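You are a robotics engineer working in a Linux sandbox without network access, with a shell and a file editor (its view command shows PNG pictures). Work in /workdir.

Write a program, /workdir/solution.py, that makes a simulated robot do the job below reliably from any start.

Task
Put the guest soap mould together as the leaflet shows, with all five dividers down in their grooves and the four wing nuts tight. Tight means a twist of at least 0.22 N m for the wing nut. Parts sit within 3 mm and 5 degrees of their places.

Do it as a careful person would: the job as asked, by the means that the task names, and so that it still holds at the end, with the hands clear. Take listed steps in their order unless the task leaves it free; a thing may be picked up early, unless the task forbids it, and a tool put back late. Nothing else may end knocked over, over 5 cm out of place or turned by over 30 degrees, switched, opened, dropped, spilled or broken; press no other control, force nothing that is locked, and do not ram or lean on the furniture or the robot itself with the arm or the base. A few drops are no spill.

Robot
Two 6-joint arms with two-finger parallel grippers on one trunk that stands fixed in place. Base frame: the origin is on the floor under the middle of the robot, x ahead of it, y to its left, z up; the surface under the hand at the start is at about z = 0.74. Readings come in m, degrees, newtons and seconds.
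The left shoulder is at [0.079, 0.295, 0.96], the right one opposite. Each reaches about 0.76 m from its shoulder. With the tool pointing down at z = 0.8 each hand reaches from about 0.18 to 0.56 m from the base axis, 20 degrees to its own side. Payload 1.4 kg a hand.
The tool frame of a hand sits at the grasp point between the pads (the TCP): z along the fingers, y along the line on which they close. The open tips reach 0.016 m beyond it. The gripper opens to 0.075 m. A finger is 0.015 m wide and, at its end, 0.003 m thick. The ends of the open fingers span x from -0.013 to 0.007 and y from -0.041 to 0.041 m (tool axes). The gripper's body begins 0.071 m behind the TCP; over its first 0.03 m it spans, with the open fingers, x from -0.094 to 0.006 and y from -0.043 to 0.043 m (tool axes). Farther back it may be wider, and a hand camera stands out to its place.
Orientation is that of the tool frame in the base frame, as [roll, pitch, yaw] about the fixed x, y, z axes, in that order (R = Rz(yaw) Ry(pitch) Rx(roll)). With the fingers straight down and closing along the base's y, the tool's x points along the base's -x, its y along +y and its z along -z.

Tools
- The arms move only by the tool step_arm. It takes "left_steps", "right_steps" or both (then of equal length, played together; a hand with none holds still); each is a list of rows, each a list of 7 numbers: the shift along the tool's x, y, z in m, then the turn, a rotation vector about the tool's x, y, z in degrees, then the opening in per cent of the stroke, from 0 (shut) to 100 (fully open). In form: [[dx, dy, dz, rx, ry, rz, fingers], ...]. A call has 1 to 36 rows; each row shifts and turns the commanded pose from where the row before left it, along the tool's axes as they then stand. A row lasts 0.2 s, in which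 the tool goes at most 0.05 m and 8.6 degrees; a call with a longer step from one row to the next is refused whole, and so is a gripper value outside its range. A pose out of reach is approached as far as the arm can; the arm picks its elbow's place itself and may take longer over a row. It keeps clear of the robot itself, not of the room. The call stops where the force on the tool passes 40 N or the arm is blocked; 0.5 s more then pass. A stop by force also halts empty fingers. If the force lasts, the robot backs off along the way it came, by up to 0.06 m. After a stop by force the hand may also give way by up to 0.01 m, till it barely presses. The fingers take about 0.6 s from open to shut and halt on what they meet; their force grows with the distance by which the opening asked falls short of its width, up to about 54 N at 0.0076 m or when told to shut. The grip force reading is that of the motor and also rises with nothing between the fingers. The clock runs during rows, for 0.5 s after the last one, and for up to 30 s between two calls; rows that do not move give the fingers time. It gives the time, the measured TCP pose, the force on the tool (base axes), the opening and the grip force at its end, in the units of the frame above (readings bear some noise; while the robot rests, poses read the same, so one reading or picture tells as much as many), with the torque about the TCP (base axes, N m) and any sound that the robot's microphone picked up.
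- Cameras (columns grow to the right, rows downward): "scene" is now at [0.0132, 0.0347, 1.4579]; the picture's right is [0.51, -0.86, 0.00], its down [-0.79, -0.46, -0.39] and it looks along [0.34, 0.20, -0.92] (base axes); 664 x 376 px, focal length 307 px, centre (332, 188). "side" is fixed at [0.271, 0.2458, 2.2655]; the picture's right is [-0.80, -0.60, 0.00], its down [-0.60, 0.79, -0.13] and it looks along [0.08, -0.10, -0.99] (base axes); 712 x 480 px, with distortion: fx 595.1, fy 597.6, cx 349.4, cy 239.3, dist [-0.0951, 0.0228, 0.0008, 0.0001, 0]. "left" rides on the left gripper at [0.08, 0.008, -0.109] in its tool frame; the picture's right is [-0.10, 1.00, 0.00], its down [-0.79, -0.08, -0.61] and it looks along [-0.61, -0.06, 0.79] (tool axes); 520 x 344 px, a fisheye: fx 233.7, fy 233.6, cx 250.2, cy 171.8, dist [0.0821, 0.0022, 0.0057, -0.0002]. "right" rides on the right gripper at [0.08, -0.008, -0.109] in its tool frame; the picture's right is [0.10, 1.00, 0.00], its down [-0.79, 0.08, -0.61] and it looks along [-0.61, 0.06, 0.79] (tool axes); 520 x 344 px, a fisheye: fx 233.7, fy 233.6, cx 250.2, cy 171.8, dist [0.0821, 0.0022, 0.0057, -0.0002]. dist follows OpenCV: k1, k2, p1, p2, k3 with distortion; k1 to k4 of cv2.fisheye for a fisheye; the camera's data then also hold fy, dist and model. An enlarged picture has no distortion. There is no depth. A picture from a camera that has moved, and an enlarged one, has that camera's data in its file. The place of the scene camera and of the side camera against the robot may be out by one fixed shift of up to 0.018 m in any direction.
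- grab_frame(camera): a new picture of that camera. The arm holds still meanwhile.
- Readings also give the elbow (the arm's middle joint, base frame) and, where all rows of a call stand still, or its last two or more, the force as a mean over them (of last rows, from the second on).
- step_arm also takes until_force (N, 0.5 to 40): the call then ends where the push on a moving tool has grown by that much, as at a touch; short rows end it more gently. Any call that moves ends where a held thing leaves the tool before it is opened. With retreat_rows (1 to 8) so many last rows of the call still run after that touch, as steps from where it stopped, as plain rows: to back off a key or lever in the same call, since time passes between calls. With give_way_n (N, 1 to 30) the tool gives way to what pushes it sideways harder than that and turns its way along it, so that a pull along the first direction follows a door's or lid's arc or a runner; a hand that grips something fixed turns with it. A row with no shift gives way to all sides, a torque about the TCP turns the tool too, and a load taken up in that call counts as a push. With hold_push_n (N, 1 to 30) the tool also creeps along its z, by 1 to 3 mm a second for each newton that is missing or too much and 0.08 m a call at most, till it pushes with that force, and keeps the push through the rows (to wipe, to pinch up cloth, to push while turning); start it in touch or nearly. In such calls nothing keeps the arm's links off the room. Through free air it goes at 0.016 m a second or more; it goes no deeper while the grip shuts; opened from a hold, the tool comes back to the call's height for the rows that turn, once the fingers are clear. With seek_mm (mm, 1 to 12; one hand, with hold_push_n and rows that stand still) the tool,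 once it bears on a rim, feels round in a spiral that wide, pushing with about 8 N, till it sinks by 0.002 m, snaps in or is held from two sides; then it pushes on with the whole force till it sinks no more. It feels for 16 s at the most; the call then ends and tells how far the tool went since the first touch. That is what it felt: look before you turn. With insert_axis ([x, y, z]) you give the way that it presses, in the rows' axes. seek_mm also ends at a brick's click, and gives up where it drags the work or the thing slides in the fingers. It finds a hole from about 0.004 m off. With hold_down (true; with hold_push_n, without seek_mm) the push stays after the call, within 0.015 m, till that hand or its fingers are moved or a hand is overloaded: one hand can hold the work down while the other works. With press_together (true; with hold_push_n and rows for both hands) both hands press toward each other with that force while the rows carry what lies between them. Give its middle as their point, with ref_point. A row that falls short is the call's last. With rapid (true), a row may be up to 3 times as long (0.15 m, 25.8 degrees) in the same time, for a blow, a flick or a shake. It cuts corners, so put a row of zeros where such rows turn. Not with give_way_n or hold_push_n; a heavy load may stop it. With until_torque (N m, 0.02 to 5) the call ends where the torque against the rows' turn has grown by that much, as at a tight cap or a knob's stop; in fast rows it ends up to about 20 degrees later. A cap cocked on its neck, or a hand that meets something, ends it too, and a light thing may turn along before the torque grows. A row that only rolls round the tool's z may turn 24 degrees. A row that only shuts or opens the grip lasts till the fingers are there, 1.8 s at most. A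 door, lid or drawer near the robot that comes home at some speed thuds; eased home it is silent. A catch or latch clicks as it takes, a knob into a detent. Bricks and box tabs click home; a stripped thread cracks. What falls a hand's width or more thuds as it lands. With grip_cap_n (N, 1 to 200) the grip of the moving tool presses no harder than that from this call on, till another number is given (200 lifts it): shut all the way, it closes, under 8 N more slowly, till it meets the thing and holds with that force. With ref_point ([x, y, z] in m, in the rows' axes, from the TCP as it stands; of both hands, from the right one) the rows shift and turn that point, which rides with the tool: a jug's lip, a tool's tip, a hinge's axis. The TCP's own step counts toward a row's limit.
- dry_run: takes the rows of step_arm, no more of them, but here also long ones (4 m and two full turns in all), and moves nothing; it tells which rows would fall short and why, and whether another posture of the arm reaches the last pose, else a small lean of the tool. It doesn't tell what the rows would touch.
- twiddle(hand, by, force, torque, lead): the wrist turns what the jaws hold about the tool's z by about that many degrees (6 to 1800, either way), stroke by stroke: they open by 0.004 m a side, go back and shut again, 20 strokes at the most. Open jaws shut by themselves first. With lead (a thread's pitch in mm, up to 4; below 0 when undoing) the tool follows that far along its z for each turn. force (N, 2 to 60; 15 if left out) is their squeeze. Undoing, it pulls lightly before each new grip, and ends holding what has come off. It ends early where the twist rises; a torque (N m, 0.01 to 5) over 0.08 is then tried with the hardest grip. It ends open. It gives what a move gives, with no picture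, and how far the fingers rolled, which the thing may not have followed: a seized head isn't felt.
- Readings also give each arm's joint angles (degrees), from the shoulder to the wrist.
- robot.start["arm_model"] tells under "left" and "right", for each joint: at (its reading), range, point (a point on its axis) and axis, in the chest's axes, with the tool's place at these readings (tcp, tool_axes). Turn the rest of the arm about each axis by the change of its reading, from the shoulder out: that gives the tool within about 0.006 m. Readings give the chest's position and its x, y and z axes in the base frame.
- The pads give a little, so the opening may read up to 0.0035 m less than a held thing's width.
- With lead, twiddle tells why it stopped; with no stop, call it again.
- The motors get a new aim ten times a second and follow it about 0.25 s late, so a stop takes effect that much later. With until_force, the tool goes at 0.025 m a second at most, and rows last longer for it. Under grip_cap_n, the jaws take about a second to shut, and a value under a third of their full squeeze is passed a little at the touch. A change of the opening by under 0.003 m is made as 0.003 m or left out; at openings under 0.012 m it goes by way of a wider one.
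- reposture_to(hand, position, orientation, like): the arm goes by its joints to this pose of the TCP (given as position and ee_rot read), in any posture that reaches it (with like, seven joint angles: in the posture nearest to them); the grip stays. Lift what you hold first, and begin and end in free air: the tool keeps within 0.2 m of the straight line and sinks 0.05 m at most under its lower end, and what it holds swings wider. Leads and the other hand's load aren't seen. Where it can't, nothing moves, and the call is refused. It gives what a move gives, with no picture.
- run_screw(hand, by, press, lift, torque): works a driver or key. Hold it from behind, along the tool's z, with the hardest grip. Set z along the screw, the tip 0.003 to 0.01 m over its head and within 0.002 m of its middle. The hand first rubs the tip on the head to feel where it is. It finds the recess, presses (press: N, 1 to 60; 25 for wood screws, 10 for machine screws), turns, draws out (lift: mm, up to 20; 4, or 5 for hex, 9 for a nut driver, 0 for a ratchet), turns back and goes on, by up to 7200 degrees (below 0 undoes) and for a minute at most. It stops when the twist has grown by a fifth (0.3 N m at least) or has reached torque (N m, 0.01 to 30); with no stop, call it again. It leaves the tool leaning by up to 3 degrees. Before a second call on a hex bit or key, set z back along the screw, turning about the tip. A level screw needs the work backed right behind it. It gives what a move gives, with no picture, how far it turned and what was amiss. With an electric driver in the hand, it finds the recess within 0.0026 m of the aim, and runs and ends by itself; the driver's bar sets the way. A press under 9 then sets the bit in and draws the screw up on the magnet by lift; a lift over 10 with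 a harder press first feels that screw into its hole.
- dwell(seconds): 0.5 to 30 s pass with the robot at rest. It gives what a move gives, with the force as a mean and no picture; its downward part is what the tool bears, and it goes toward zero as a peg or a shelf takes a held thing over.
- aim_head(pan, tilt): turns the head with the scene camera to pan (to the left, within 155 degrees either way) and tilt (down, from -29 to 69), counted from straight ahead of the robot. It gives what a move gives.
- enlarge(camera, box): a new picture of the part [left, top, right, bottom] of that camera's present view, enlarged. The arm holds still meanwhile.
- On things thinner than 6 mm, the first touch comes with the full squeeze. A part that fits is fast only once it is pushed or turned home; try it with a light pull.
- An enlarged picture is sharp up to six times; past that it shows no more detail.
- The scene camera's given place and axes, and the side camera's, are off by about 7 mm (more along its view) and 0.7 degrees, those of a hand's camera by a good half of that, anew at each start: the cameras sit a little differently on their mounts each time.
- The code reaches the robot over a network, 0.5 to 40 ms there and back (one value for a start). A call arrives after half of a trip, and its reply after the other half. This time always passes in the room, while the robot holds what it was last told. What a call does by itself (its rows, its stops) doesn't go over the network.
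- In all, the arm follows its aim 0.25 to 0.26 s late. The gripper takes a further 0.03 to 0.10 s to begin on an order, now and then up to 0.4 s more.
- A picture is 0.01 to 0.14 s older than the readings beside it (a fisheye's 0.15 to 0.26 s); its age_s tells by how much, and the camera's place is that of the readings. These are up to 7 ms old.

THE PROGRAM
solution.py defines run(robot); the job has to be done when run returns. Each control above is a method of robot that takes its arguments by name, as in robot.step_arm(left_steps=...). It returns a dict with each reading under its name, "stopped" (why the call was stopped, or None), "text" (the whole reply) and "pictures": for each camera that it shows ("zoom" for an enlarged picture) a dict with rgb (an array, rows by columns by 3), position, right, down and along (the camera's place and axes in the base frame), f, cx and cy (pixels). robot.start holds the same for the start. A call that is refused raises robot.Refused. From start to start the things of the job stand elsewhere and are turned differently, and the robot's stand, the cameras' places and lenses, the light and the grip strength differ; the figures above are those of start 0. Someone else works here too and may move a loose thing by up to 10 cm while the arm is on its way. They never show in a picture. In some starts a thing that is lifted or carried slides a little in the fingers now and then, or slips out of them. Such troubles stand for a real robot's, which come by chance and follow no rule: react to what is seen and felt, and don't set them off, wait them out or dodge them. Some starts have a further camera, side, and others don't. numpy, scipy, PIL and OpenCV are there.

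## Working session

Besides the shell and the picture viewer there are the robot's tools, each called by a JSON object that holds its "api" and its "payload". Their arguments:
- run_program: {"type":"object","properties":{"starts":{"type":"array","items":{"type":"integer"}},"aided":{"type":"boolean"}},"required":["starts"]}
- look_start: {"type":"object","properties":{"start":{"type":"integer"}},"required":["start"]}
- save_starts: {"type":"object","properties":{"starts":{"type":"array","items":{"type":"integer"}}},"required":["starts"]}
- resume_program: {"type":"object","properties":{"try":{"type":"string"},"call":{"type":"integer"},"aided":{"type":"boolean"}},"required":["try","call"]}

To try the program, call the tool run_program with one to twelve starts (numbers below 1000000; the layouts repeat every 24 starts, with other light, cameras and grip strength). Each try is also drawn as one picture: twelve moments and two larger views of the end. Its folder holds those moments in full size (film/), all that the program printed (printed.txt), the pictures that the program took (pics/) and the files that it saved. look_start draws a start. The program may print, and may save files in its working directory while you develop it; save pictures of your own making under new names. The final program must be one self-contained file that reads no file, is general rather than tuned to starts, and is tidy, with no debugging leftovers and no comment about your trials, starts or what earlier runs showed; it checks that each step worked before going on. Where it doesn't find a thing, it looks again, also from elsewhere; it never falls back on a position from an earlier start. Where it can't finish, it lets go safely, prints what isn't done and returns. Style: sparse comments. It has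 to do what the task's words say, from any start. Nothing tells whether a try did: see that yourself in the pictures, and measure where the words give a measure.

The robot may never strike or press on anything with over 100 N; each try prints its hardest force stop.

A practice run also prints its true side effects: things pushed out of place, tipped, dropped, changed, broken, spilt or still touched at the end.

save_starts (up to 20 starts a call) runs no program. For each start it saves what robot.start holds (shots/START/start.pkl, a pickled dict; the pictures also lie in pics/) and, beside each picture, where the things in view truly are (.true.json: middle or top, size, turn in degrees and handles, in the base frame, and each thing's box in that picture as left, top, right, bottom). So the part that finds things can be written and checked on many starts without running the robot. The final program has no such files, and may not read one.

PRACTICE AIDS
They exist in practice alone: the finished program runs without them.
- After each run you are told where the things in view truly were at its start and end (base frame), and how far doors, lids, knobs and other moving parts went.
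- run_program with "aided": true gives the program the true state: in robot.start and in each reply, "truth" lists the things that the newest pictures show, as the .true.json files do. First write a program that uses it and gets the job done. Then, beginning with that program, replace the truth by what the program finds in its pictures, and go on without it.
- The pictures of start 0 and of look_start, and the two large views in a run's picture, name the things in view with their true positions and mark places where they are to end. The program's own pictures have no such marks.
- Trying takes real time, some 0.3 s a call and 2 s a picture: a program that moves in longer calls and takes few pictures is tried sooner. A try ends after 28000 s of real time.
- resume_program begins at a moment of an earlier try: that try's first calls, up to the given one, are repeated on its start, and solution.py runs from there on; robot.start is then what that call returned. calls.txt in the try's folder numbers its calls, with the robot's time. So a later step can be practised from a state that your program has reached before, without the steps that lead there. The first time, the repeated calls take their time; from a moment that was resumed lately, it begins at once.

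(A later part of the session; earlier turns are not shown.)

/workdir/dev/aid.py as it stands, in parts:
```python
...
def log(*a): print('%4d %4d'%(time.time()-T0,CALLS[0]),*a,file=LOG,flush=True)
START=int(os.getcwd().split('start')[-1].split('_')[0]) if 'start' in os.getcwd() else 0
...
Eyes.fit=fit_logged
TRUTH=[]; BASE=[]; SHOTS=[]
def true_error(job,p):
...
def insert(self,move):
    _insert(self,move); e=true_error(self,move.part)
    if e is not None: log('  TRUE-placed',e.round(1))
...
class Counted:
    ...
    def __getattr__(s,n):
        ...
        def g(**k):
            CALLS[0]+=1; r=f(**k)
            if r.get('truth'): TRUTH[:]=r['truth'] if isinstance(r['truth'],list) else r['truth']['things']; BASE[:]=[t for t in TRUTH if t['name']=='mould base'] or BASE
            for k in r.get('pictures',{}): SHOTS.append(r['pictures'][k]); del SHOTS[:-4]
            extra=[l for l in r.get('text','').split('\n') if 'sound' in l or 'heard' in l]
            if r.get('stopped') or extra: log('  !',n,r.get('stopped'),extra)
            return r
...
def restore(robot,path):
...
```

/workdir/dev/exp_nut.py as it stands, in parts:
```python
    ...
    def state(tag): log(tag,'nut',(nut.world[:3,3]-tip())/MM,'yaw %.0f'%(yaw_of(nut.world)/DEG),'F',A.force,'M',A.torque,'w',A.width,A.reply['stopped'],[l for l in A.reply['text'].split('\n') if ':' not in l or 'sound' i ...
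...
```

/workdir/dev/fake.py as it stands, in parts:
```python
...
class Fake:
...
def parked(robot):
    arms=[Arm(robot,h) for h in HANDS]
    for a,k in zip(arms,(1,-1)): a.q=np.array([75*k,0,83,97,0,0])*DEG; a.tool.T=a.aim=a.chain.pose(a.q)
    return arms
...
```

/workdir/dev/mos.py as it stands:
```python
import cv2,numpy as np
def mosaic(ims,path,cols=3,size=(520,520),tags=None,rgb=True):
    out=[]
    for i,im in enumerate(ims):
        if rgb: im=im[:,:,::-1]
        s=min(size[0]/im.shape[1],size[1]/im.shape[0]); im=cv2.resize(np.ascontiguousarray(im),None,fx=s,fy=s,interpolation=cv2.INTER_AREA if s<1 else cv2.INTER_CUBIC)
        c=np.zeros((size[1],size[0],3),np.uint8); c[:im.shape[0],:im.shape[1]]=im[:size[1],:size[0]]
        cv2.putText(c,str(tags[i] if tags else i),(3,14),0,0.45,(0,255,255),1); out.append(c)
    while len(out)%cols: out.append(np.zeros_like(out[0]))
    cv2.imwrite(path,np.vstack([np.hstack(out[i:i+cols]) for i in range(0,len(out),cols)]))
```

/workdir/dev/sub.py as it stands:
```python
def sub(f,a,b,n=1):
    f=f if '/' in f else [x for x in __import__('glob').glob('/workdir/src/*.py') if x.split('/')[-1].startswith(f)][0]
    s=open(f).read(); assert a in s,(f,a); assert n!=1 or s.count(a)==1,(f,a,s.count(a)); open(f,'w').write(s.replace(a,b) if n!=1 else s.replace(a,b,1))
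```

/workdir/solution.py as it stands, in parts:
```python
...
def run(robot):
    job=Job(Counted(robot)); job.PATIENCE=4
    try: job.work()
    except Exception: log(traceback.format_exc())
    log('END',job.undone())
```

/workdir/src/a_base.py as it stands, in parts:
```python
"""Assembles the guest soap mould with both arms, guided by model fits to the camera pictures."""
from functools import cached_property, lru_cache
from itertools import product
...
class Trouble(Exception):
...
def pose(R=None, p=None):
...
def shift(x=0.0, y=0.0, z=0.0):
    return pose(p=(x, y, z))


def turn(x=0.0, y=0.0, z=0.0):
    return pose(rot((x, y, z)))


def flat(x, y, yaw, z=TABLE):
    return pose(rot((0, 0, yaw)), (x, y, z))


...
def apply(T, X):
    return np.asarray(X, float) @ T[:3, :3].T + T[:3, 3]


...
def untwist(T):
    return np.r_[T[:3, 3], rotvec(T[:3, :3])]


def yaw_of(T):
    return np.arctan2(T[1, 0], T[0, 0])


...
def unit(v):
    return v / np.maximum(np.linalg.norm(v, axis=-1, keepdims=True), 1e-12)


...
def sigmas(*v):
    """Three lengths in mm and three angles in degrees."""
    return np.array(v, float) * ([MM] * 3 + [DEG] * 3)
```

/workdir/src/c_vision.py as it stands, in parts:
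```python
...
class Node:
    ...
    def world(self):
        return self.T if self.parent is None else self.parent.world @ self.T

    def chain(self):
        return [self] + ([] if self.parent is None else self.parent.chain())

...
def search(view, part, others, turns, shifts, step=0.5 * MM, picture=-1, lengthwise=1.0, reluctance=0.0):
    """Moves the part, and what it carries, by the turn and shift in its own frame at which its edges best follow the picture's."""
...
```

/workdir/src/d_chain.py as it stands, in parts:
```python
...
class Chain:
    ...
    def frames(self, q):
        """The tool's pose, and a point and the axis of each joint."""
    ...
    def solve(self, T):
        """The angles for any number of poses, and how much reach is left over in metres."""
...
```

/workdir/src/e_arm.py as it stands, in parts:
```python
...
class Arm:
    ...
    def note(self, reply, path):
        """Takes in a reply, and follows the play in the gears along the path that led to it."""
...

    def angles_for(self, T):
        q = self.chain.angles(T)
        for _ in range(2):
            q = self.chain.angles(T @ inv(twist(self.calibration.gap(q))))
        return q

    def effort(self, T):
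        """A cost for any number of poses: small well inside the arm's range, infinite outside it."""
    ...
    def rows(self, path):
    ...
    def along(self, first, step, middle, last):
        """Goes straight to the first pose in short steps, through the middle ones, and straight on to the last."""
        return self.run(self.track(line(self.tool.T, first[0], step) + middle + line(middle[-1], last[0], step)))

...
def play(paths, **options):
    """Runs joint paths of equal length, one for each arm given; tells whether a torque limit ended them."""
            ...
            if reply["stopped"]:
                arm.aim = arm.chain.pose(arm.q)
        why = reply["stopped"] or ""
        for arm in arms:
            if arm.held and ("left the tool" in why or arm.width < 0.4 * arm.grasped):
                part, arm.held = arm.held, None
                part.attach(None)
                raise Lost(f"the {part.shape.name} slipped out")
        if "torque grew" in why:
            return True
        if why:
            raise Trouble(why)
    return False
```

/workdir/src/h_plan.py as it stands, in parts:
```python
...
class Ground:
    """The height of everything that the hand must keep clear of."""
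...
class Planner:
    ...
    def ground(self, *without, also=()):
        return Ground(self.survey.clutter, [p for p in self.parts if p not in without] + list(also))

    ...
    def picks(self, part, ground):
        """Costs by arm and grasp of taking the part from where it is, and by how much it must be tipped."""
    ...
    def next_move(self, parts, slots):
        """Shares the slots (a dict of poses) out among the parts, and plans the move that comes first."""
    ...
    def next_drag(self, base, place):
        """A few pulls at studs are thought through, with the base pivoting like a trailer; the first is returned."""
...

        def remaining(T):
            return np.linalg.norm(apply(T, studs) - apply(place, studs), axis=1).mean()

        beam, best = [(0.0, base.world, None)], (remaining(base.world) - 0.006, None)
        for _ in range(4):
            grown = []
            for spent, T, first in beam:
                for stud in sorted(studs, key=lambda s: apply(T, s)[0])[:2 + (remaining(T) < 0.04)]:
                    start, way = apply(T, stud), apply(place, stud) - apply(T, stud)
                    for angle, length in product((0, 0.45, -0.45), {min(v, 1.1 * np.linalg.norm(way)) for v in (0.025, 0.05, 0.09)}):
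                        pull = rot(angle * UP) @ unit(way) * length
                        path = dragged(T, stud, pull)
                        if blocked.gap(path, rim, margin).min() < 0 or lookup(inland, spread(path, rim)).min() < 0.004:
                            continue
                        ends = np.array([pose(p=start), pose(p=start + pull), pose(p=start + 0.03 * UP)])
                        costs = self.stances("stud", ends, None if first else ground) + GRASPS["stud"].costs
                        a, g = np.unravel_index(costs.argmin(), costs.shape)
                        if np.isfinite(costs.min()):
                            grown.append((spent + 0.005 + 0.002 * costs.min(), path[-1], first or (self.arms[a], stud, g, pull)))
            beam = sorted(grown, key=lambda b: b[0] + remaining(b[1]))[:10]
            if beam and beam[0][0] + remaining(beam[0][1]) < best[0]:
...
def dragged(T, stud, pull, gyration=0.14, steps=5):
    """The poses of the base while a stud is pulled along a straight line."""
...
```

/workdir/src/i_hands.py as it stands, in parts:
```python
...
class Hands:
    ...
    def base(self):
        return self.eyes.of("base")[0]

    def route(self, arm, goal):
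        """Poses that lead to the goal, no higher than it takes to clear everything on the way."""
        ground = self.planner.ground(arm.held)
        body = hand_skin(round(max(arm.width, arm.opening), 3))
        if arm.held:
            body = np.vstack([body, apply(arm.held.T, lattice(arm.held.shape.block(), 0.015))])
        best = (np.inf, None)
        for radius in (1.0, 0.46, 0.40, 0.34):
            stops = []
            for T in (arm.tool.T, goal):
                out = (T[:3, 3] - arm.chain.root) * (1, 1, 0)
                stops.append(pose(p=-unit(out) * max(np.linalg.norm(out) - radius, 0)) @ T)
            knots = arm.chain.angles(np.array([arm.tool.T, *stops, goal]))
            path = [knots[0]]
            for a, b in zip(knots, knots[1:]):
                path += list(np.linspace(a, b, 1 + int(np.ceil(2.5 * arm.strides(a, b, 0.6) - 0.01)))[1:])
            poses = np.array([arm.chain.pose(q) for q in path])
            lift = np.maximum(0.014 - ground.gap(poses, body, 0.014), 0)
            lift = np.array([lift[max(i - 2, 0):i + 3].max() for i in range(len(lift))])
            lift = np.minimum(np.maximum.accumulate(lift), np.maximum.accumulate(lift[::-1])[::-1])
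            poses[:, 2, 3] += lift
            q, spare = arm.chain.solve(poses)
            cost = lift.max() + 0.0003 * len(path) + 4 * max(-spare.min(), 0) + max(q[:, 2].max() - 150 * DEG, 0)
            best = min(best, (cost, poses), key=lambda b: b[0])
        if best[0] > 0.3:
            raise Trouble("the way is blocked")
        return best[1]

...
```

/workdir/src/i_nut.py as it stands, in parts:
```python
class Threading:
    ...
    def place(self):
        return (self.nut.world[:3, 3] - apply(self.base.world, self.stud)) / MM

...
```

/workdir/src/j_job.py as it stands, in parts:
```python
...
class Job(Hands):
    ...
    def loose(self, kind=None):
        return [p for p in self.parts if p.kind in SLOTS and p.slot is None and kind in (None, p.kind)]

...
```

View /workdir/pics/a.png

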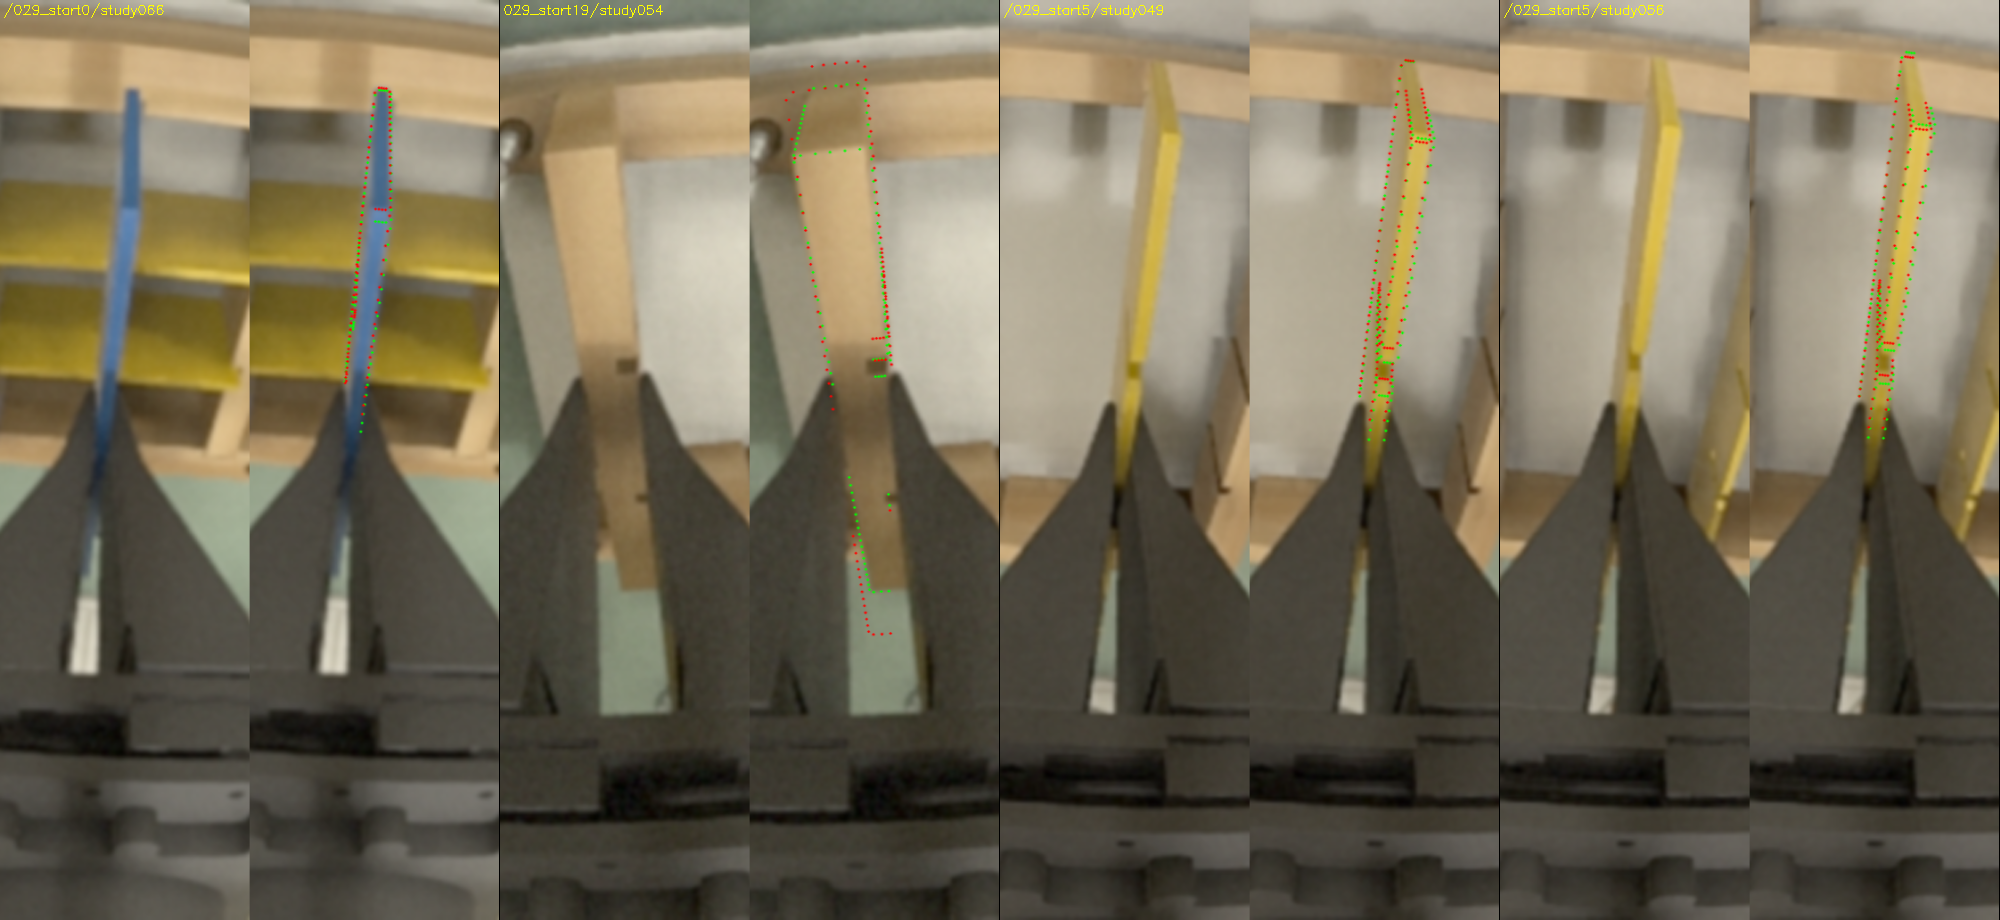

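```bash
cd /workdir; awk '$2>=55 && $2<=240' runs/029_start19/log.txt | grep -E "PLACE|dragged|base off|TROUB|review|spot|reach|base \[|fit.*ba:" | cut -c6-150 | tr -s ' ' | awk '$1<70 || ($1>84 && $1<97) || $1>130' | head -70
```

```text
 58 . fit12 l [-1.1 -0.3 -0. -0.1 0.1 0.4] ba:0.97/254 lo:0.72/196 lo:0.61/127 sh:0.97/66 ba:0.93/114
 58 spot 0.97/254 across 0.74/255 False
 59 reach [ 1.4 -0.58 1.31 -0.01 0.2 0.02] [ 1.4 -0.58 1.31 -0.01 0.2 0.02] [-0.7 -0.2 0.3]
 61 reach [ 1.94 -0.59 1.3 0.01 0.3 -0.02] [0.84 0.05 1.61 0.03 0.24 0.09] [ 0.1 -0.3 -0.7]
 64 dragged [-49.45 7.39 0.07] [-48.19 6.28 0.23] width 0.0051 force [ 3.36 -2. 0.01]
 69 . fit13 l [-0.1 -0.2 -0.9 -0.2 0. -0.1] ba:0.97/245 lo:0.74/209 lo:0.76/158 sh:0.96/110 ba:0.95/140
 69 base off model [-1.1 -0.42 0. -0.04 0.03 0.23] 0.9683794466403162 245
 86 . fit17 l [ 0.1 0.7 0.3 -0.2 0.1 0.2] ba:0.99/193 lo:0.60/124 ye:0.71/34 ye:0.74/70 bl:0.50/17 bl:0.54/30 bl:0.79/68
 86 spot 0.99/193 across 0.81/177 False
 87 reach [ 0.09 -0.63 0.54 0.14 -0.27 0.01] [ 0.09 -0.63 0.54 0.14 -0.27 0.01] [ 0.3 -1.8 1.2]
 88 reach [ 0.13 -0.53 -0.39 0.09 -0.17 0.07] [ 0.13 -0.53 -0.39 0.09 -0.17 0.07] [-1. 0.3 -0.2]
 91 dragged [-64.81 -62.45 -0.03] [-57.72 -63.44 0.86] width 0.0051 force [ 1.19 5.18 -1.33]
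 96 . fit18 l [-0.2 0.5 0.4 -0.2 0.1 -0.1] ba:0.99/195 ra:0.82/46 ye:0.68/72 ye:1.00/44 bl:0.77/30 bl:0.64/25 bl:0.72/59
 96 base off model [ 7.9 10.81 0.01 -0.03 0.06 6.36] 0.9948979591836735 195
 134 . fit27 l [ 0.3 -0.1 0.3 -0.1 0.1 0. ] ba:0.99/187 ra:0.75/44 ye:0.70/126 ye:0.68/50 bl:0.78/14 bl:0.92/24 bl:0.74/42
 134 spot 0.99/187 across 0.84/156 False
 135 reach [ 0.2 -0.28 0.28 0.02 0.03 0.02] [ 0.2 -0.28 0.28 0.02 0.03 0.02] [ 0.8 -2.8 -0.1]
 137 reach [ 2.2 1.31 -1.57 0.07 0.01 0.14] [ 0.97 1.37 1.07 -0.11 0.08 0.12] [-0.8 0.3 -0.4]
 140 dragged [-62.37 34.95 -0.34] [-64.24 34.57 0.08] width 0.0051 force [ 2.04 -2.38 0.05]
 145 . fit28 l [-0. 0.5 0.5 -0.4 -0. 0.1] ba:0.86/231 ba:0.98/120 ye:0.95/19
 145 base off model [-0.58 -2.23 0.03 -0.03 -0. -1.3 ] 0.8555555555555555 231
 147 . fit29 l [ 0.2 0.4 -0. -0.2 0.1 0.1] ba:0.84/142
 147 spot 0.84/142 across 0.75/226 False
 148 reach [ 0.57 -0.78 0.64 -0.01 0.17 -0.16] [ 0.57 -0.78 0.64 -0.01 0.17 -0.16] [0.8 0.2 1.7]
 149 reach [-1.42 0.45 1.57 0.34 -0.16 0.23] [-1.42 0.45 1.57 0.34 -0.16 0.23] [ 0.5 -0.5 0.4]
 152 dragged [ 22.21 -11.48 0.01] [ 2.25 -2.43 0.06] width 0.0062 force [-7.92 4.79 5.06]
 157 . fit30 l [ 0.6 -0.2 0.2 -0. 0.2 -0. ] ba:0.85/143
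 157 base off model [ 0.21 1.85 0. 0.02 0.02 -0. ] 0.8461538461538461 143
 159 . fit31 l [-0.2 -0.5 0. 0.1 0. -0. ] ba:0.80/136
 159 spot 0.80/136 across 0.68/206 False
 160 reach [ 0.39 -0.68 1.92 0.54 0.01 -0.06] [ 0.39 -0.68 1.92 0.54 0.01 -0.06] [ 0.2 -0.3 0.9]
 161 reach [ 0.32 -1.29 1.85 0.15 0.03 0.03] [ 0.32 -1.29 1.85 0.15 0.03 0.03] [0.1 0.3 1.4]
 164 dragged [ 22.46 -10.98 0.01] [ 2.22 -2.76 -0.04] width 0.0064 force [-8.04 4.4 5.11]
 169 . fit32 l [ 0.3 0.3 -0.6 -0. -0. 0.1] ba:0.62/105 ba:1.00/16
 169 base off model [-1.84 3.25 -0.01 -0.01 -0. 0.12] 0.625 105
 171 . fit33 l [-0. -0.1 -0. 0. -0. 0. ] ba:0.99/151
 171 spot 0.99/151 across 0.79/192 False
 175 reach [ -30.45 46.27 -112.67 13.57 8.96 85.84] [ -23.8 48.67 -114.74 14.01 8.94 84.68] [ 1.1 -0.4 0.5]
 178 reach [ -60.83 53.28 -173.18 15.77 11.67 118.73] [ -58.38 53.57 -173. 16.12 11.75 118.79] [-0.5 -0.5 1.1]
 179 TROUBLE the fingers missed the stud
 192 review base 0.9569377990430622
 192 review rack 0.8070588235294117
 194 . fit34 l [ 0.1 -0.2 0.3 0. 0.2 -0. ] ba:0.84/135 ba:1.00/17
 194 spot 0.84/135 across 0.81/211 False
 197 reach [ 0.38 2.38 21.24 -0.55 0.12 3.07] [-0.91 -0.95 22.13 0.54 -0.09 3.11] [-0.5 -0.4 -0.2]
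 200 reach [-0.86 5.21 19.7 0.07 -0.03 2.8 ] [ 0.38 -0.55 18.5 0.28 -0.15 2.15] [-0.7 -0.2 -0.2]
 203 dragged [ 22.54 -10.82 0.02] [ 2.19 -2.68 -1.74] width 0.007 force [-11.64 7.25 23.54]
 208 . fit35 l [ 0.2 0.3 0.3 -0. 0.2 0. ] ba:0.81/112 ba:1.00/21
 208 base off model [1.93 1.76 0. 0.01 0.03 0.02] 0.8115942028985508 112
 211 . fit36 l [-0.5 -0.1 0. 0. 0. 0. ] ba:0.84/139
 211 spot 0.84/139 across 0.71/208 False
 214 reach [-1.44 7.34 9.98 -1.17 0.1 1.96] [ 0.35 0.93 10.85 0.32 0.02 1.7 ] [0. 0.1 0. ]
 217 reach [ 0.17 -0.37 10.52 0.29 -0. 1.22] [-0.22 -0.22 5.52 0.1 0.01 1.21] [-0.2 -0.3 -0.2]
 220 dragged [ 22.41 -11.08 0.04] [ 2.06 -3.08 -0.86] width 0.0069 force [-8.65 6.23 11.49]
 225 . fit37 l [ 0.3 0.2 -0.3 -0. -0. 0. ] ba:0.60/87 ba:1.00/16
 225 base off model [-0.77 3.05 -0. -0.01 0. -0.28] 0.6041666666666666 87
 227 . fit38 l [-1.7 0. 0. -0.1 -0.4 0.4] ba:0.96/120 ba:0.85/121
 227 spot 0.96/120 across 0.72/163 False
 231 reach [ -34.78 47.56 -111.76 15.66 9.42 94.05] [ -30.32 48.79 -115.29 15.79 9.58 93.01] [0.3 1.2 0.7]
 235 reach [ -58.71 56.28 -156.97 15.79 11.11 116.67] [ -55.96 60.28 -159.44 16.07 10.98 116.12] [0. 0.2 0.7]
 236 TROUBLE the fingers missed the stud
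```

```bash
cd /workdir; grep PLACE runs/029_start19/log.txt; sed -n '145,180p' runs/029_start19/calls.txt | tr '\n' ';' | cut -c1-600; python3 - <<'EOF'
import cv2,glob,sys
sys.path.insert(0,'/workdir/dev')
from mos import mosaic
d='/workdir/runs/029_start19/'
mosaic([cv2.imread(d+f'fit{n:03d}.jpg')[...,::-1] for n in (29,31,33,38)],'/workdir/pics/a.png',cols=2,size=(780,520),tags=[29,31,33,38])
EOF
ls runs/029_start19/film; ls runs/029_start19/cp*
```

```text
 125   21 PLACE [-35.93 111.4   -0.     0.    -0.   -10.  ]
145 273.7 s grab_frame;146 284.1 s step_arm;147 284.1 s grab_frame;148 285.8 s step_arm;149 287.2 s step_arm;150 288.5 s step_arm;151 290.3 s step_arm;152 291.2 s step_arm;153 293.8 s step_arm;154 295.1 s step_arm;155 296.4 s step_arm;156 297.4 s step_arm;157 297.4 s grab_frame;158 304.6 s step_arm;159 304.6 s grab_frame;160 306.3 s step_arm;161 307.6 s step_arm;162 309.0 s step_arm;163 310.7 s step_arm;164 311.7 s step_arm;165 314.2 s step_arm;166 315.6 s step_arm;167 316.9 s step_arm;168 317.9 s step_arm;169 317.9 s grab_frame;170 326.1 s step_arm;171 326.1 s grab_frame;172 327.8 s step_arm;
00_0s.png
01_63s.png
02_109s.png
03_139s.png
04_183s.png
05_235s.png
06_344s.png
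07_413s.png
08_486s.png
09_563s.png
10_708s.png
11_800s.png
runs/029_start19/cp111.pkl
runs/029_start19/cp12.pkl
runs/029_start19/cp131.pkl
runs/029_start19/cp145.pkl
runs/029_start19/cp157.pkl
runs/029_start19/cp169.pkl
runs/029_start19/cp192.pkl
runs/029_start19/cp208.pkl
runs/029_start19/cp225.pkl
runs/029_start19/cp249.pkl
runs/029_start19/cp265.pkl
runs/029_start19/cp324.pkl
runs/029_start19/cp339.pkl
runs/029_start19/cp364.pkl
runs/029_start19/cp37.pkl
runs/029_start19/cp389.pkl
runs/029_start19/cp56.pkl
runs/029_start19/cp69.pkl
runs/029_start19/cp84.pkl
runs/029_start19/cp96.pkl
```

View /workdir/runs/029_start19/film.png

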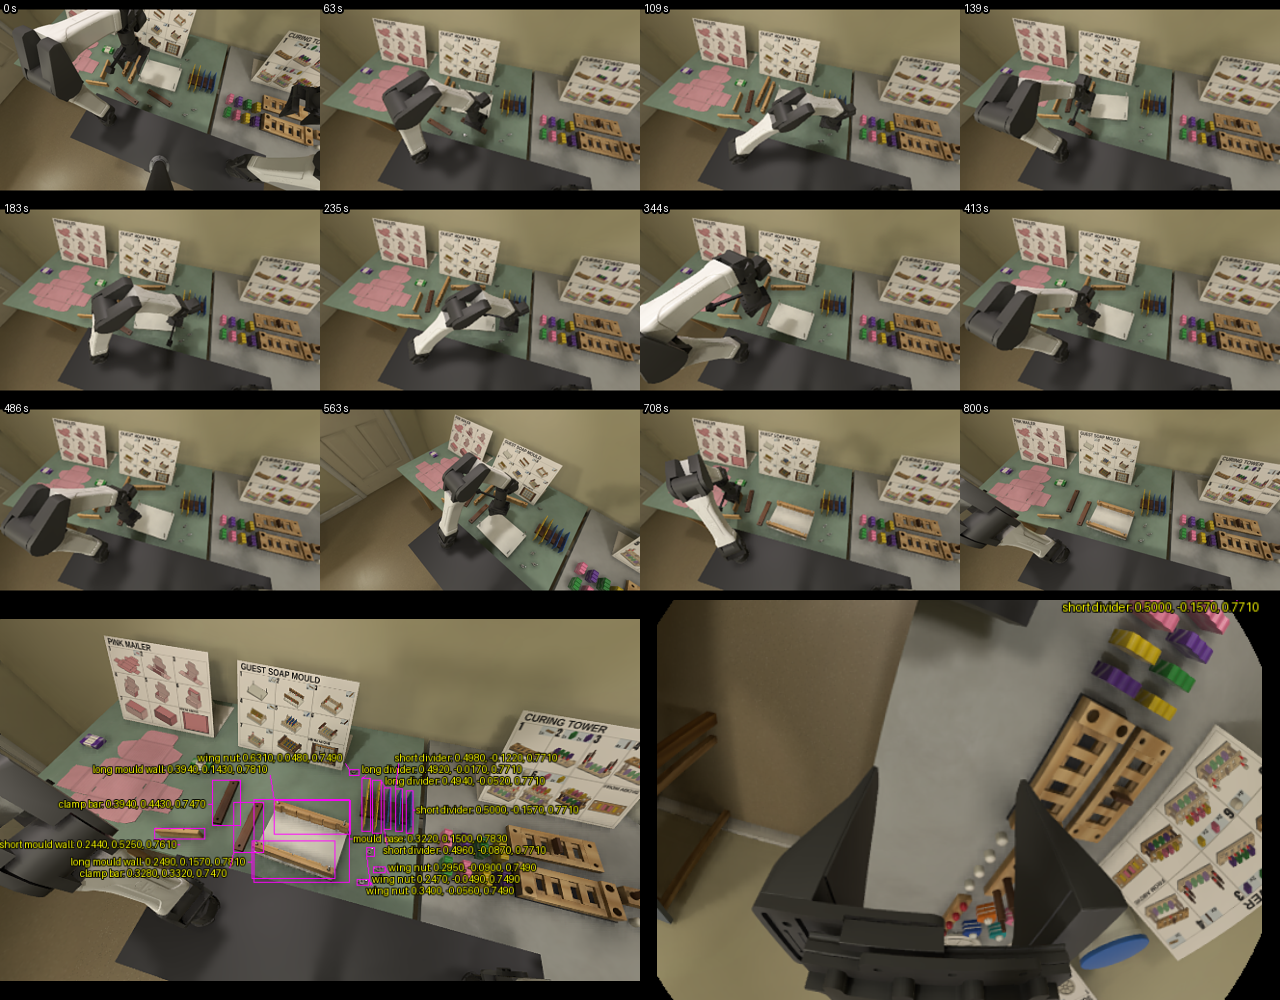

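```bash
cd /workdir; cat > dev/cp.py <<'EOF'
import os,tempfile,sys
def from_cp(run,n):
    global START
    os.chdir(tempfile.mkdtemp()); exec(open('/workdir/dev/aid.py').read(),globals()); START=int(run.split('start')[1].split('_')[0])
    class R: start=None; Refused=Exception
    globals()['log']=lambda *a: print(*a)
    return restore(R(),f'/workdir/runs/{run}/cp{n}.pkl')
EOF
cat > dev/t13.py <<'EOF'
exec(open('/workdir/dev/cp.py').read())
for n in (131,145,169):
    j=from_cp('029_start19',n); a,stud,g,pull=j.planner.next_drag(j.base,j.place); T=pose(p=apply(j.base.world,stud))@GRASPS['stud'].poses[g]
    q=a.angles_for(T); print(n,a.hand,'base',j.base.T[:2,3],j.place[:2,3],'tcp',T[:3,3],'q',q/DEG,'lean',GRASPS['stud'].lean[g],'y',T[:3,1],pull,'cam',apply(T,(0.08,0,-0.109)),'palm',apply(T,(-0.094,0,-0.07)),'r',np.linalg.norm(T[:2,3]-a.chain.root[:2]))
    print(a.chain.frames(q)[1], a.effort(T), a.effort(shift(z=0.024)@T))
print(a.chain.root,a.chain.links,a.chain.limits/DEG)
j=from_cp('029_start19',324); m=j.planner.next_move(j.loose('long'),{i:j.base.world@SLOTS['long'][i] for i in (0,1)}); a=m.arm
T=shift(z=0.05)@m.part.world@GRASPS['long'].poses[m.grasp]; print(a.q/DEG,a.tool.T[:3,3],a.aim[:3,3],a.angles_for(T)/DEG,T[:3,3])
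EOF
python3 dev/t13.py; awk '$2>=277 && $2<=326' runs/029_start19/log.txt | cut -c1-200 | head -20
```

```text
131 left base [0.35 0.12] [0.33 0.13] tcp [0.3  0.   0.83] q [-49.84  28.99  88.92  53.56 -10.41 -49.35] lean -15.0 y [0. 1. 0.] [-0.06  0.03 -0.  ] cam [0.19 0.   0.91] palm [0.37 0.   0.92] r 0.3779682371184383
[[0.06 0.3  0.96]
 [0.07 0.28 0.96]
 [0.16 0.19 1.19]
 [0.3  0.02 1.07]
 [0.31 0.01 1.  ]
 [0.31 0.01 1.  ]] 0.0 0.0
145 left base [0.32 0.15] [0.33 0.13] tcp [0.25 0.27 0.83] q [ -8.1   -2.9  129.6   55.22  16.29  91.6 ] lean -15.0 y [ 0.98 -0.17  0.  ] [ 0.02 -0.01  0.  ] cam [0.27 0.37 0.91] palm [0.24 0.19 0.92] r 0.19625430914252304
[[0.06 0.3  0.96]
 [0.08 0.3  0.96]
 [0.07 0.3  1.22]
 [0.27 0.27 1.07]
 [0.26 0.27 1.  ]
 [0.26 0.27 1.  ]] 0.0002774144168767099 0.0
169 left base [0.31 0.14] [0.33 0.13] tcp [0.25 0.25 0.83] q [-12.1   -2.74 129.65  55.62 -14.26 -92.98] lean -15.0 y [-0.98  0.17  0.  ] [ 0.02 -0.01  0.  ] cam [0.23 0.15 0.91] palm [0.26 0.33 0.92] r 0.19543647424229865
[[0.06 0.3  0.96]
 [0.08 0.3  0.96]
 [0.07 0.3  1.22]
 [0.26 0.26 1.07]
 [0.26 0.26 1.  ]
 [0.26 0.26 1.  ]] 0.0006609199766112444 0.0
[0.06 0.3  0.96] [0.26 0.25 0.07] [[-160.5   160.5 ]
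 [ -88.03  117.97]
 [ -11.73  161.27]
 [ -74.25  101.75]
 [ -88.     88.  ]
 [-118.    118.  ]]
[-11.17  22.59  96.53  71.12  12.32  63.76] [0.33 0.25 0.84] [0.13 0.52 1.02] [-9.64 62.11 30.86 83.88 10.04 64.5 ] [0.55 0.22 0.83]
 906  277 TROUBLE the fingers missed the stud
 920  291   review base 0.9623655913978495
 920  291   review rack 0.8417945690672963
 927  291 STOCK ['short'] [('long', [0.553, 0.204]), ('long', [0.424, 0.399]), ('bar', [0.321, 0.33]), ('bar', [0.379, 0.464]), ('nut', [0.334, -0.059]), ('nut', [0.623, 0.046]), ('nut', [0.29, -0.093
 945  302   review base 0.9411764705882353
 945  302   review rack 0.8610792192881745
 955  302 STOCK ['long'] [('long', [0.544, 0.241]), ('short', [0.344, 0.527]), ('short', [0.416, 0.402]), ('bar', [0.321, 0.33]), ('bar', [0.352, 0.456]), ('nut', [0.334, -0.059]), ('nut', [0.289, -0.
 974  313   review base 0.976878612716763
 974  313   review rack 0.8839506172839506
 982  313 STOCK ['short'] [('long', [0.544, 0.24]), ('long', [0.427, 0.399]), ('bar', [0.32, 0.33]), ('bar', [0.343, 0.454]), ('nut', [0.334, -0.059]), ('nut', [0.241, -0.052]), ('nut', [0.29, -0.092]
 997  324   review base 0.956989247311828
 997  324   review rack 0.8619883040935673
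1005  324 STOCK ['long', 'short'] [('long', [0.554, 0.204]), ('bar', [0.32, 0.33]), ('bar', [0.379, 0.463]), ('nut', [0.334, -0.059]), ('nut', [0.288, -0.093]), ('nut', [0.624, 0.047]), ('nut', [0.241
1005  324 checkpoint
1009  324 base [11.87 17.03 -0.   -0.06  0.02  3.17]
1009  324 checkpoint
1013  324 checkpoint
1013  324 MOVE long>1 l c0.2 dx18 l-10
1032  325   ! step_arm stopped in row 9 (left hand): the arm was blocked (arm near the robot's body); the commanded pose is now the measured one []
1032  325 TROUBLE stopped in row 9 (left hand): the arm was blocked (arm near the robot's body); the commanded pose is now the measured one
```

```bash
cd /workdir; cp solution.py dev/stub.py; cat > solution.py <<'EOF'
exec(open('/workdir/dev/aid.py').read())
def run(robot):
  try:
    job=Job(robot); arm=job.arms[0]; play({a:[parked(a)]*3 for a in job.arms}); out=[]
    for sw in (-10,-50):
     for z in (0.77,0.84,0.93,1.02):
      for lean in (10,0,-15,-30):
        for tw in (-90,-45,0,45,90):
            d=np.array([np.cos(sw*DEG),np.sin(sw*DEG)]); rs=np.arange(0.33,0.12,-0.01)
            P=[flat(*(arm.chain.root[:2]+r*d),(sw+tw)*DEG,z)@DOWN@turn(y=lean*DEG) for r in rs]
            P=[shift(z=0.95-z)@P[0]]+P; T=arm.aim; rows=[]
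            for Q in P:
                s=untwist(inv(T)@Q); rows.append([*map(float,s[:3]),*map(float,s[3:]/DEG),100.]); T=Q
            r=robot.dry_run(left_steps=rows); out.append((sw,z,lean,tw,P,r['text']))
            if len(out)<4: log(r)
    pickle.dump(out,open('out.pkl','wb'))
  except Exception: log(traceback.format_exc())
EOF
```

```text
(no output)
```

{"api": "run_program", "payload": {"starts": [19]}}

```text
start 19: the program ran to its end; ended at 8 s after 161 calls; force stops 0; side effects: none; picture: runs/030_start19/film.png
truly, at the start (base frame, m): mould base middle [0.447, 0.178, 0.783], turned -88.0 degrees; long mould wall middle [0.443, 0.347, 0.761], turned -177.0 degrees; short mould wall middle [0.244, 0.525, 0.761], turned -78.0 degrees; clamp bar middle [0.235, 0.324, 0.747], turned -105.0 degrees; long mould wall middle [0.478, 0.402, 0.761], turned -178.0 degrees; short mould wall middle [0.352, 0.528, 0.761], turned 9.0 degrees; clamp bar middle [0.294, 0.128, 0.747], turned -104.0 degrees; long divider middle [0.492, -0.017, 0.771], turned 3.0 degrees; long divider middle [0.494, -0.052, 0.771], turned 3.0 degrees; short divider middle [0.496, -0.087, 0.771], turned 3.0 degrees; short divider middle [0.498, -0.122, 0.771], turned 3.0 degrees; short divider middle [0.5, -0.157, 0.771], turned 3.0 degrees; wing nut middle [0.247, -0.049, 0.749], turned 111.0 degrees; wing nut middle [0.295, -0.09, 0.749], turned -66.0 degrees; wing nut middle [0.226, 0.163, 0.749], turned -93.0 degrees; wing nut middle [0.631, 0.048, 0.749], turned 102.0 degrees
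truly, at the end (base frame, m): mould base middle [0.447, 0.178, 0.783], turned -88.0 degrees; long mould wall middle [0.443, 0.347, 0.761], turned -177.0 degrees; short mould wall middle [0.244, 0.525, 0.761], turned -78.0 degrees; clamp bar middle [0.235, 0.324, 0.747], turned -105.0 degrees; long mould wall middle [0.478, 0.402, 0.761], turned -178.0 degrees; short mould wall middle [0.352, 0.528, 0.761], turned 9.0 degrees; clamp bar middle [0.294, 0.128, 0.747], turned -104.0 degrees; long divider middle [0.492, -0.017, 0.771], turned 3.0 degrees; long divider middle [0.494, -0.052, 0.771], turned 3.0 degrees; short divider middle [0.496, -0.087, 0.771], turned 3.0 degrees; short divider middle [0.498, -0.122, 0.771], turned 3.0 degrees; short divider middle [0.5, -0.157, 0.771], turned 3.0 degrees; wing nut middle [0.247, -0.049, 0.749], turned 111.0 degrees; wing nut middle [0.295, -0.09, 0.749], turned -66.0 degrees; wing nut middle [0.226, 0.163, 0.749], turned -93.0 degrees; wing nut middle [0.631, 0.048, 0.749], turned 102.0 degrees
```

```bash
cd /workdir; cut -c1-1200 runs/030*/log.txt | head -8
```

```text
   4    0 {'stopped': None, 'text': "left hand would fall short: row 17, 18, 19, 20, 21, 22 (row 17: the arm would meet the robot's body; short by 0.007 m and 0.0 degrees; no clear posture reaches the last pose from here)", 'left hand would fall short': "row 17, 18, 19, 20, 21, 22 (row 17: the arm would meet the robot's body; short by 0.007 m and 0.0 degrees; no clear posture reaches the last pose from here)", 'pictures': {}}
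   4    0 {'stopped': None, 'text': "left hand would fall short: row 20, 21, 22 (row 20: the arm would meet the robot's body; short by 0.005 m and 0.0 degrees; no clear posture reaches the last pose from here)", 'left hand would fall short': "row 20, 21, 22 (row 20: the arm would meet the robot's body; short by 0.005 m and 0.0 degrees; no clear posture reaches the last pose from here)", 'pictures': {}}
   5    0 {'stopped': None, 'text': 'every row is in reach', 'every row is in reach': '', 'pictures': {}}
```

```bash
cd /workdir; cat > dev/t14.py <<'EOF'
exec(open('/workdir/dev/fake.py').read())
import re
out=pickle.load(open('/workdir/runs/030_start19/out.pkl','rb')); arm=parked(Fake(19))[0]; last=None; why=set()
for sw,z,lean,tw,P,t in out:
    m=re.search(r'\(row (\d+): ([^;]*)',t); k=int(m.group(1))-1 if m else None
    if (sw,z)!=last: print(); print(sw,z,end=': '); last=(sw,z)
    if m: why.add(m.group(2))
    if tw==-90: print(' | l%d'%lean,end=' ')
    print('%3d%s'%(np.linalg.norm(P[k][:2,3]-arm.chain.root[:2])/MM+.5,'b' if 'body' in m.group(2) else 'j') if m else '  - ',end=' ')
print(why)
EOF
python3 dev/t14.py
```

```text
-10 0.77:  | l10 180b 150b   -  130b 160b  | l0 180b 150b 140b 140b 160b  | l-15 170b 170b 220b 210b 160b  | l-30 170b 180b 250b 230b 170b 
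-10 0.84:  | l10 160b 140b 140b 130b 140b  | l0 150b 140b 160b 130b 150b  | l-15 150b 140b 190b 130b 150b  | l-30 150b 150b 180b 140b 150b 
-10 0.93:  | l10   -    -    -    -    -   | l0   -    -    -    -    -   | l-15   -    -  160b   -    -   | l-30   -    -  200b   -    -  
-10 1.02:  | l10 170j 330j 330j 330j 180j  | l0 170j 330j 330j 140j 170j  | l-15 180j   -    -    -  190j  | l-30 330j   -    -    -  330j 
-50 0.77:  | l10 330b 260b 220b 170b 210b  | l0 330j 260b 230b 170b 220b  | l-15 330j 260b 280b 330b 320b  | l-30 330j 260b 300b 330b 330b 
-50 0.84:  | l10 330b 240b 210b 170b 210b  | l0 330j 230b 210b 170b 210b  | l-15 330j 230b 220b 180b 210b  | l-30 330j 230b 230b 190b 220b 
-50 0.93:  | l10 330b   -    -    -    -   | l0 330j   -    -    -    -   | l-15 330j   -  160b   -    -   | l-30 330j   -  200b   -    -  
-50 1.02:  | l10 330b 330j 330j 330j 170j  | l0 330j 330j 330j 140j 160j  | l-15 330j   -    -    -  190j  | l-30 330j   -    -    -  330j {'joint 4 at its end (1 is at the shoulder)', "the arm would meet the robot's body"}
```

```bash
cd /workdir; cp dev/stub.py solution.py; python3 - <<'EOF'
exec(open('/workdir/dev/sub.py').read())
sub('i_h','''        for radius in (1.0, 0.46, 0.40, 0.34):
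''','''        for radii in ((0, 1), (0.26, 0.46), (0.26, 0.40), (0.3, 0.34)):
''')
sub('i_h','''                stops.append(pose(p=-unit(out) * max(np.linalg.norm(out) - radius, 0)) @ T)
''','''                stops.append(pose(p=unit(out) * np.clip(np.linalg.norm(out), *radii) - out) @ T)
''')
sub('i_h','''            cost = lift.max() + 0.0003 * len(path) + 4 * max(-spare.min(), 0) + max(q[:, 2].max() - 150 * DEG, 0)
''','''            strain = np.maximum(arm.chain.limits[:, 0] - q, q - np.minimum(arm.chain.limits[:, 1], FOLDED + 5 * DEG)).max() + 3 * DEG
            cost = lift.max() + 0.0003 * len(path) + 4 * max(-spare.min(), 0) + 2 * max(strain, 0)
''')
sub('e_','''        if "torque grew" in why:
            return True
''','''            if np.any(np.abs(untwist(inv(arm.aim) @ arm.chain.pose(arm.q))) > sigmas(45, 45, 45, 15, 15, 35)):
                arm.resume()
                raise Trouble(f"the {arm.hand} arm does not follow")
        if "torque grew" in why:
            return True
''')
sub('e_','''    def angles_for(self, T):''','''    def resume(self):
        """Makes the commanded pose the measured one."""
        self.aim = self.chain.pose(self.q)
        position, orientation, like = (list(self.reply[f"{self.hand}_{key}"]) for key in ("position", "ee_rot", "joint angles"))
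        with suppress(self.robot.Refused):
            self.note(self.robot.reposture_to(hand=self.hand, position=position, orientation=orientation, like=like), [])

    def angles_for(self, T):''')
sub('a_','from functools','from contextlib import suppress\nfrom functools')
sub('h_','''                for stud in sorted(studs, key=lambda s: apply(T, s)[0])[:2 + (remaining(T) < 0.04)]:
''','''                for stud in studs:
''')
sub('h_','''                        path = dragged(T, stud, pull)
                        if blocked''','''                        if unit(pull) @ unit((start - T[:3, 3]) * (1, 1, 0)) < -0.1:
                            continue
                        path = dragged(T, stud, pull)
                        if blocked''')
sub('dev/aid.py','''            extra=[l for l in r.get('text','').split('\\n') if 'sound' in l or 'heard' in l]''','''            extra=[(k,str(v)[:120]) for k,v in r.items() if k.replace('left_','').replace('right_','') not in KNOWN]''')
sub('dev/aid.py','TRUTH=[];',"KNOWN={'stopped','text','clock','position','ee_rot','force','torque','gripper_width','grip_force','joint angles','elbow','chest position','chest axes','head pan, tilt','pictures','truth','mean force'}\nTRUTH=[];")
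EOF
ls runs/029_start1/cp*| tail -12 | tr '\n' ' '; cat > dev/t13.py <<'EOF'
exec(open('/workdir/dev/cp.py').read())
j=from_cp('029_start1',586); pl=j.planner
p=j.loose('nut')[0]; print(len(j.loose('nut')),p.middle,yaw_of(p.T)/DEG,j.arms[1].calibration.state[17:20],j.arms[1].calibration.state[:6]/DEG)
g=GRASPS['nut']
for gr in (pl.ground(p),Ground(np.full_like(j.survey.clutter,TABLE),[])):
    c,tips=pl.picks(p,gr)
    for a,k in np.argwhere(np.isfinite(c)): print(a,k,c[a,k],g.along[k],g.lean[k],g.thickness[k],tips[a,k]/DEG)
    print('--')
a=j.arms[1]
for tip in g.tips:
    T=p.world@turn(*tip)@g.poses; q,sp=a.chain.solve(shift(*-a.calibration.state[17:20])@T); k=np.argsort(-sp)[:2]; print(tip/DEG,k,g.along[k],g.lean[k],sp[k]/MM,q[k[0]]/DEG)
EOF
python3 dev/t13.py
```

```text
runs/029_start1/cp446.pkl runs/029_start1/cp506.pkl runs/029_start1/cp51.pkl runs/029_start1/cp535.pkl runs/029_start1/cp554.pkl runs/029_start1/cp586.pkl runs/029_start1/cp599.pkl runs/029_start1/cp612.pkl runs/029_start1/cp625.pkl runs/029_start1/cp638.pkl runs/029_start1/cp79.pkl runs/029_start1/cp97.pkl 1 [ 0.72 -0.07  0.75] 160.0 [-0.  0.  0.] [ 0.1  -0.24  0.54 -4.58 -0.72  2.29]
--
--
[0. 0. 0.] [27 13] [12.5  0. ] [-48. -48.] [-38.18 -46.5 ] [26.13 90.    0.   52.41 32.39 34.84]
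[10.  0.  0.] [27 13] [12.5  0. ] [-48. -48.] [-64.74 -72.22] [27.88 89.84  0.   58.13 38.99 31.82]
[-10.   0.   0.] [27 13] [12.5  0. ] [-48. -48.] [-12.89 -22.01] [24.26 90.75  0.   46.3  25.81 38.42]
[20.  0.  0.] [27 13] [12.5  0. ] [-48. -48.] [-91.93 -98.54] [29.47 90.19  0.   63.64 45.53 29.36]
[-20.   0.   0.] [27 13] [12.5  0. ] [-48. -48.] [10.34  0.47] [22.32 80.95 22.98 27.86 19.34 42.58]
[ 0.  0. 18.] [27 13] [12.5  0. ] [-48. -48.] [ -9.26 -20.52] [23.29 90.7   0.   44.18 18.51 17.55]
[  0.   0. -18.] [37 35] [-5. -5.] [-46. -38.] [-45.5  -71.71] [ 14.46  89.99   0.    50.62 -25.99 -28.09]
[ 0.  0. 34.] [27 13] [12.5  0. ] [-48. -48.] [  2.08 -10.4 ] [20.23 85.98 10.28 35.91  4.62  4.18]
[  0.   0. -34.] [37 35] [-5. -5.] [-46. -38.] [-28.09 -57.71] [ 16.61  90.43   0.    45.24 -13.81 -13.74]
```

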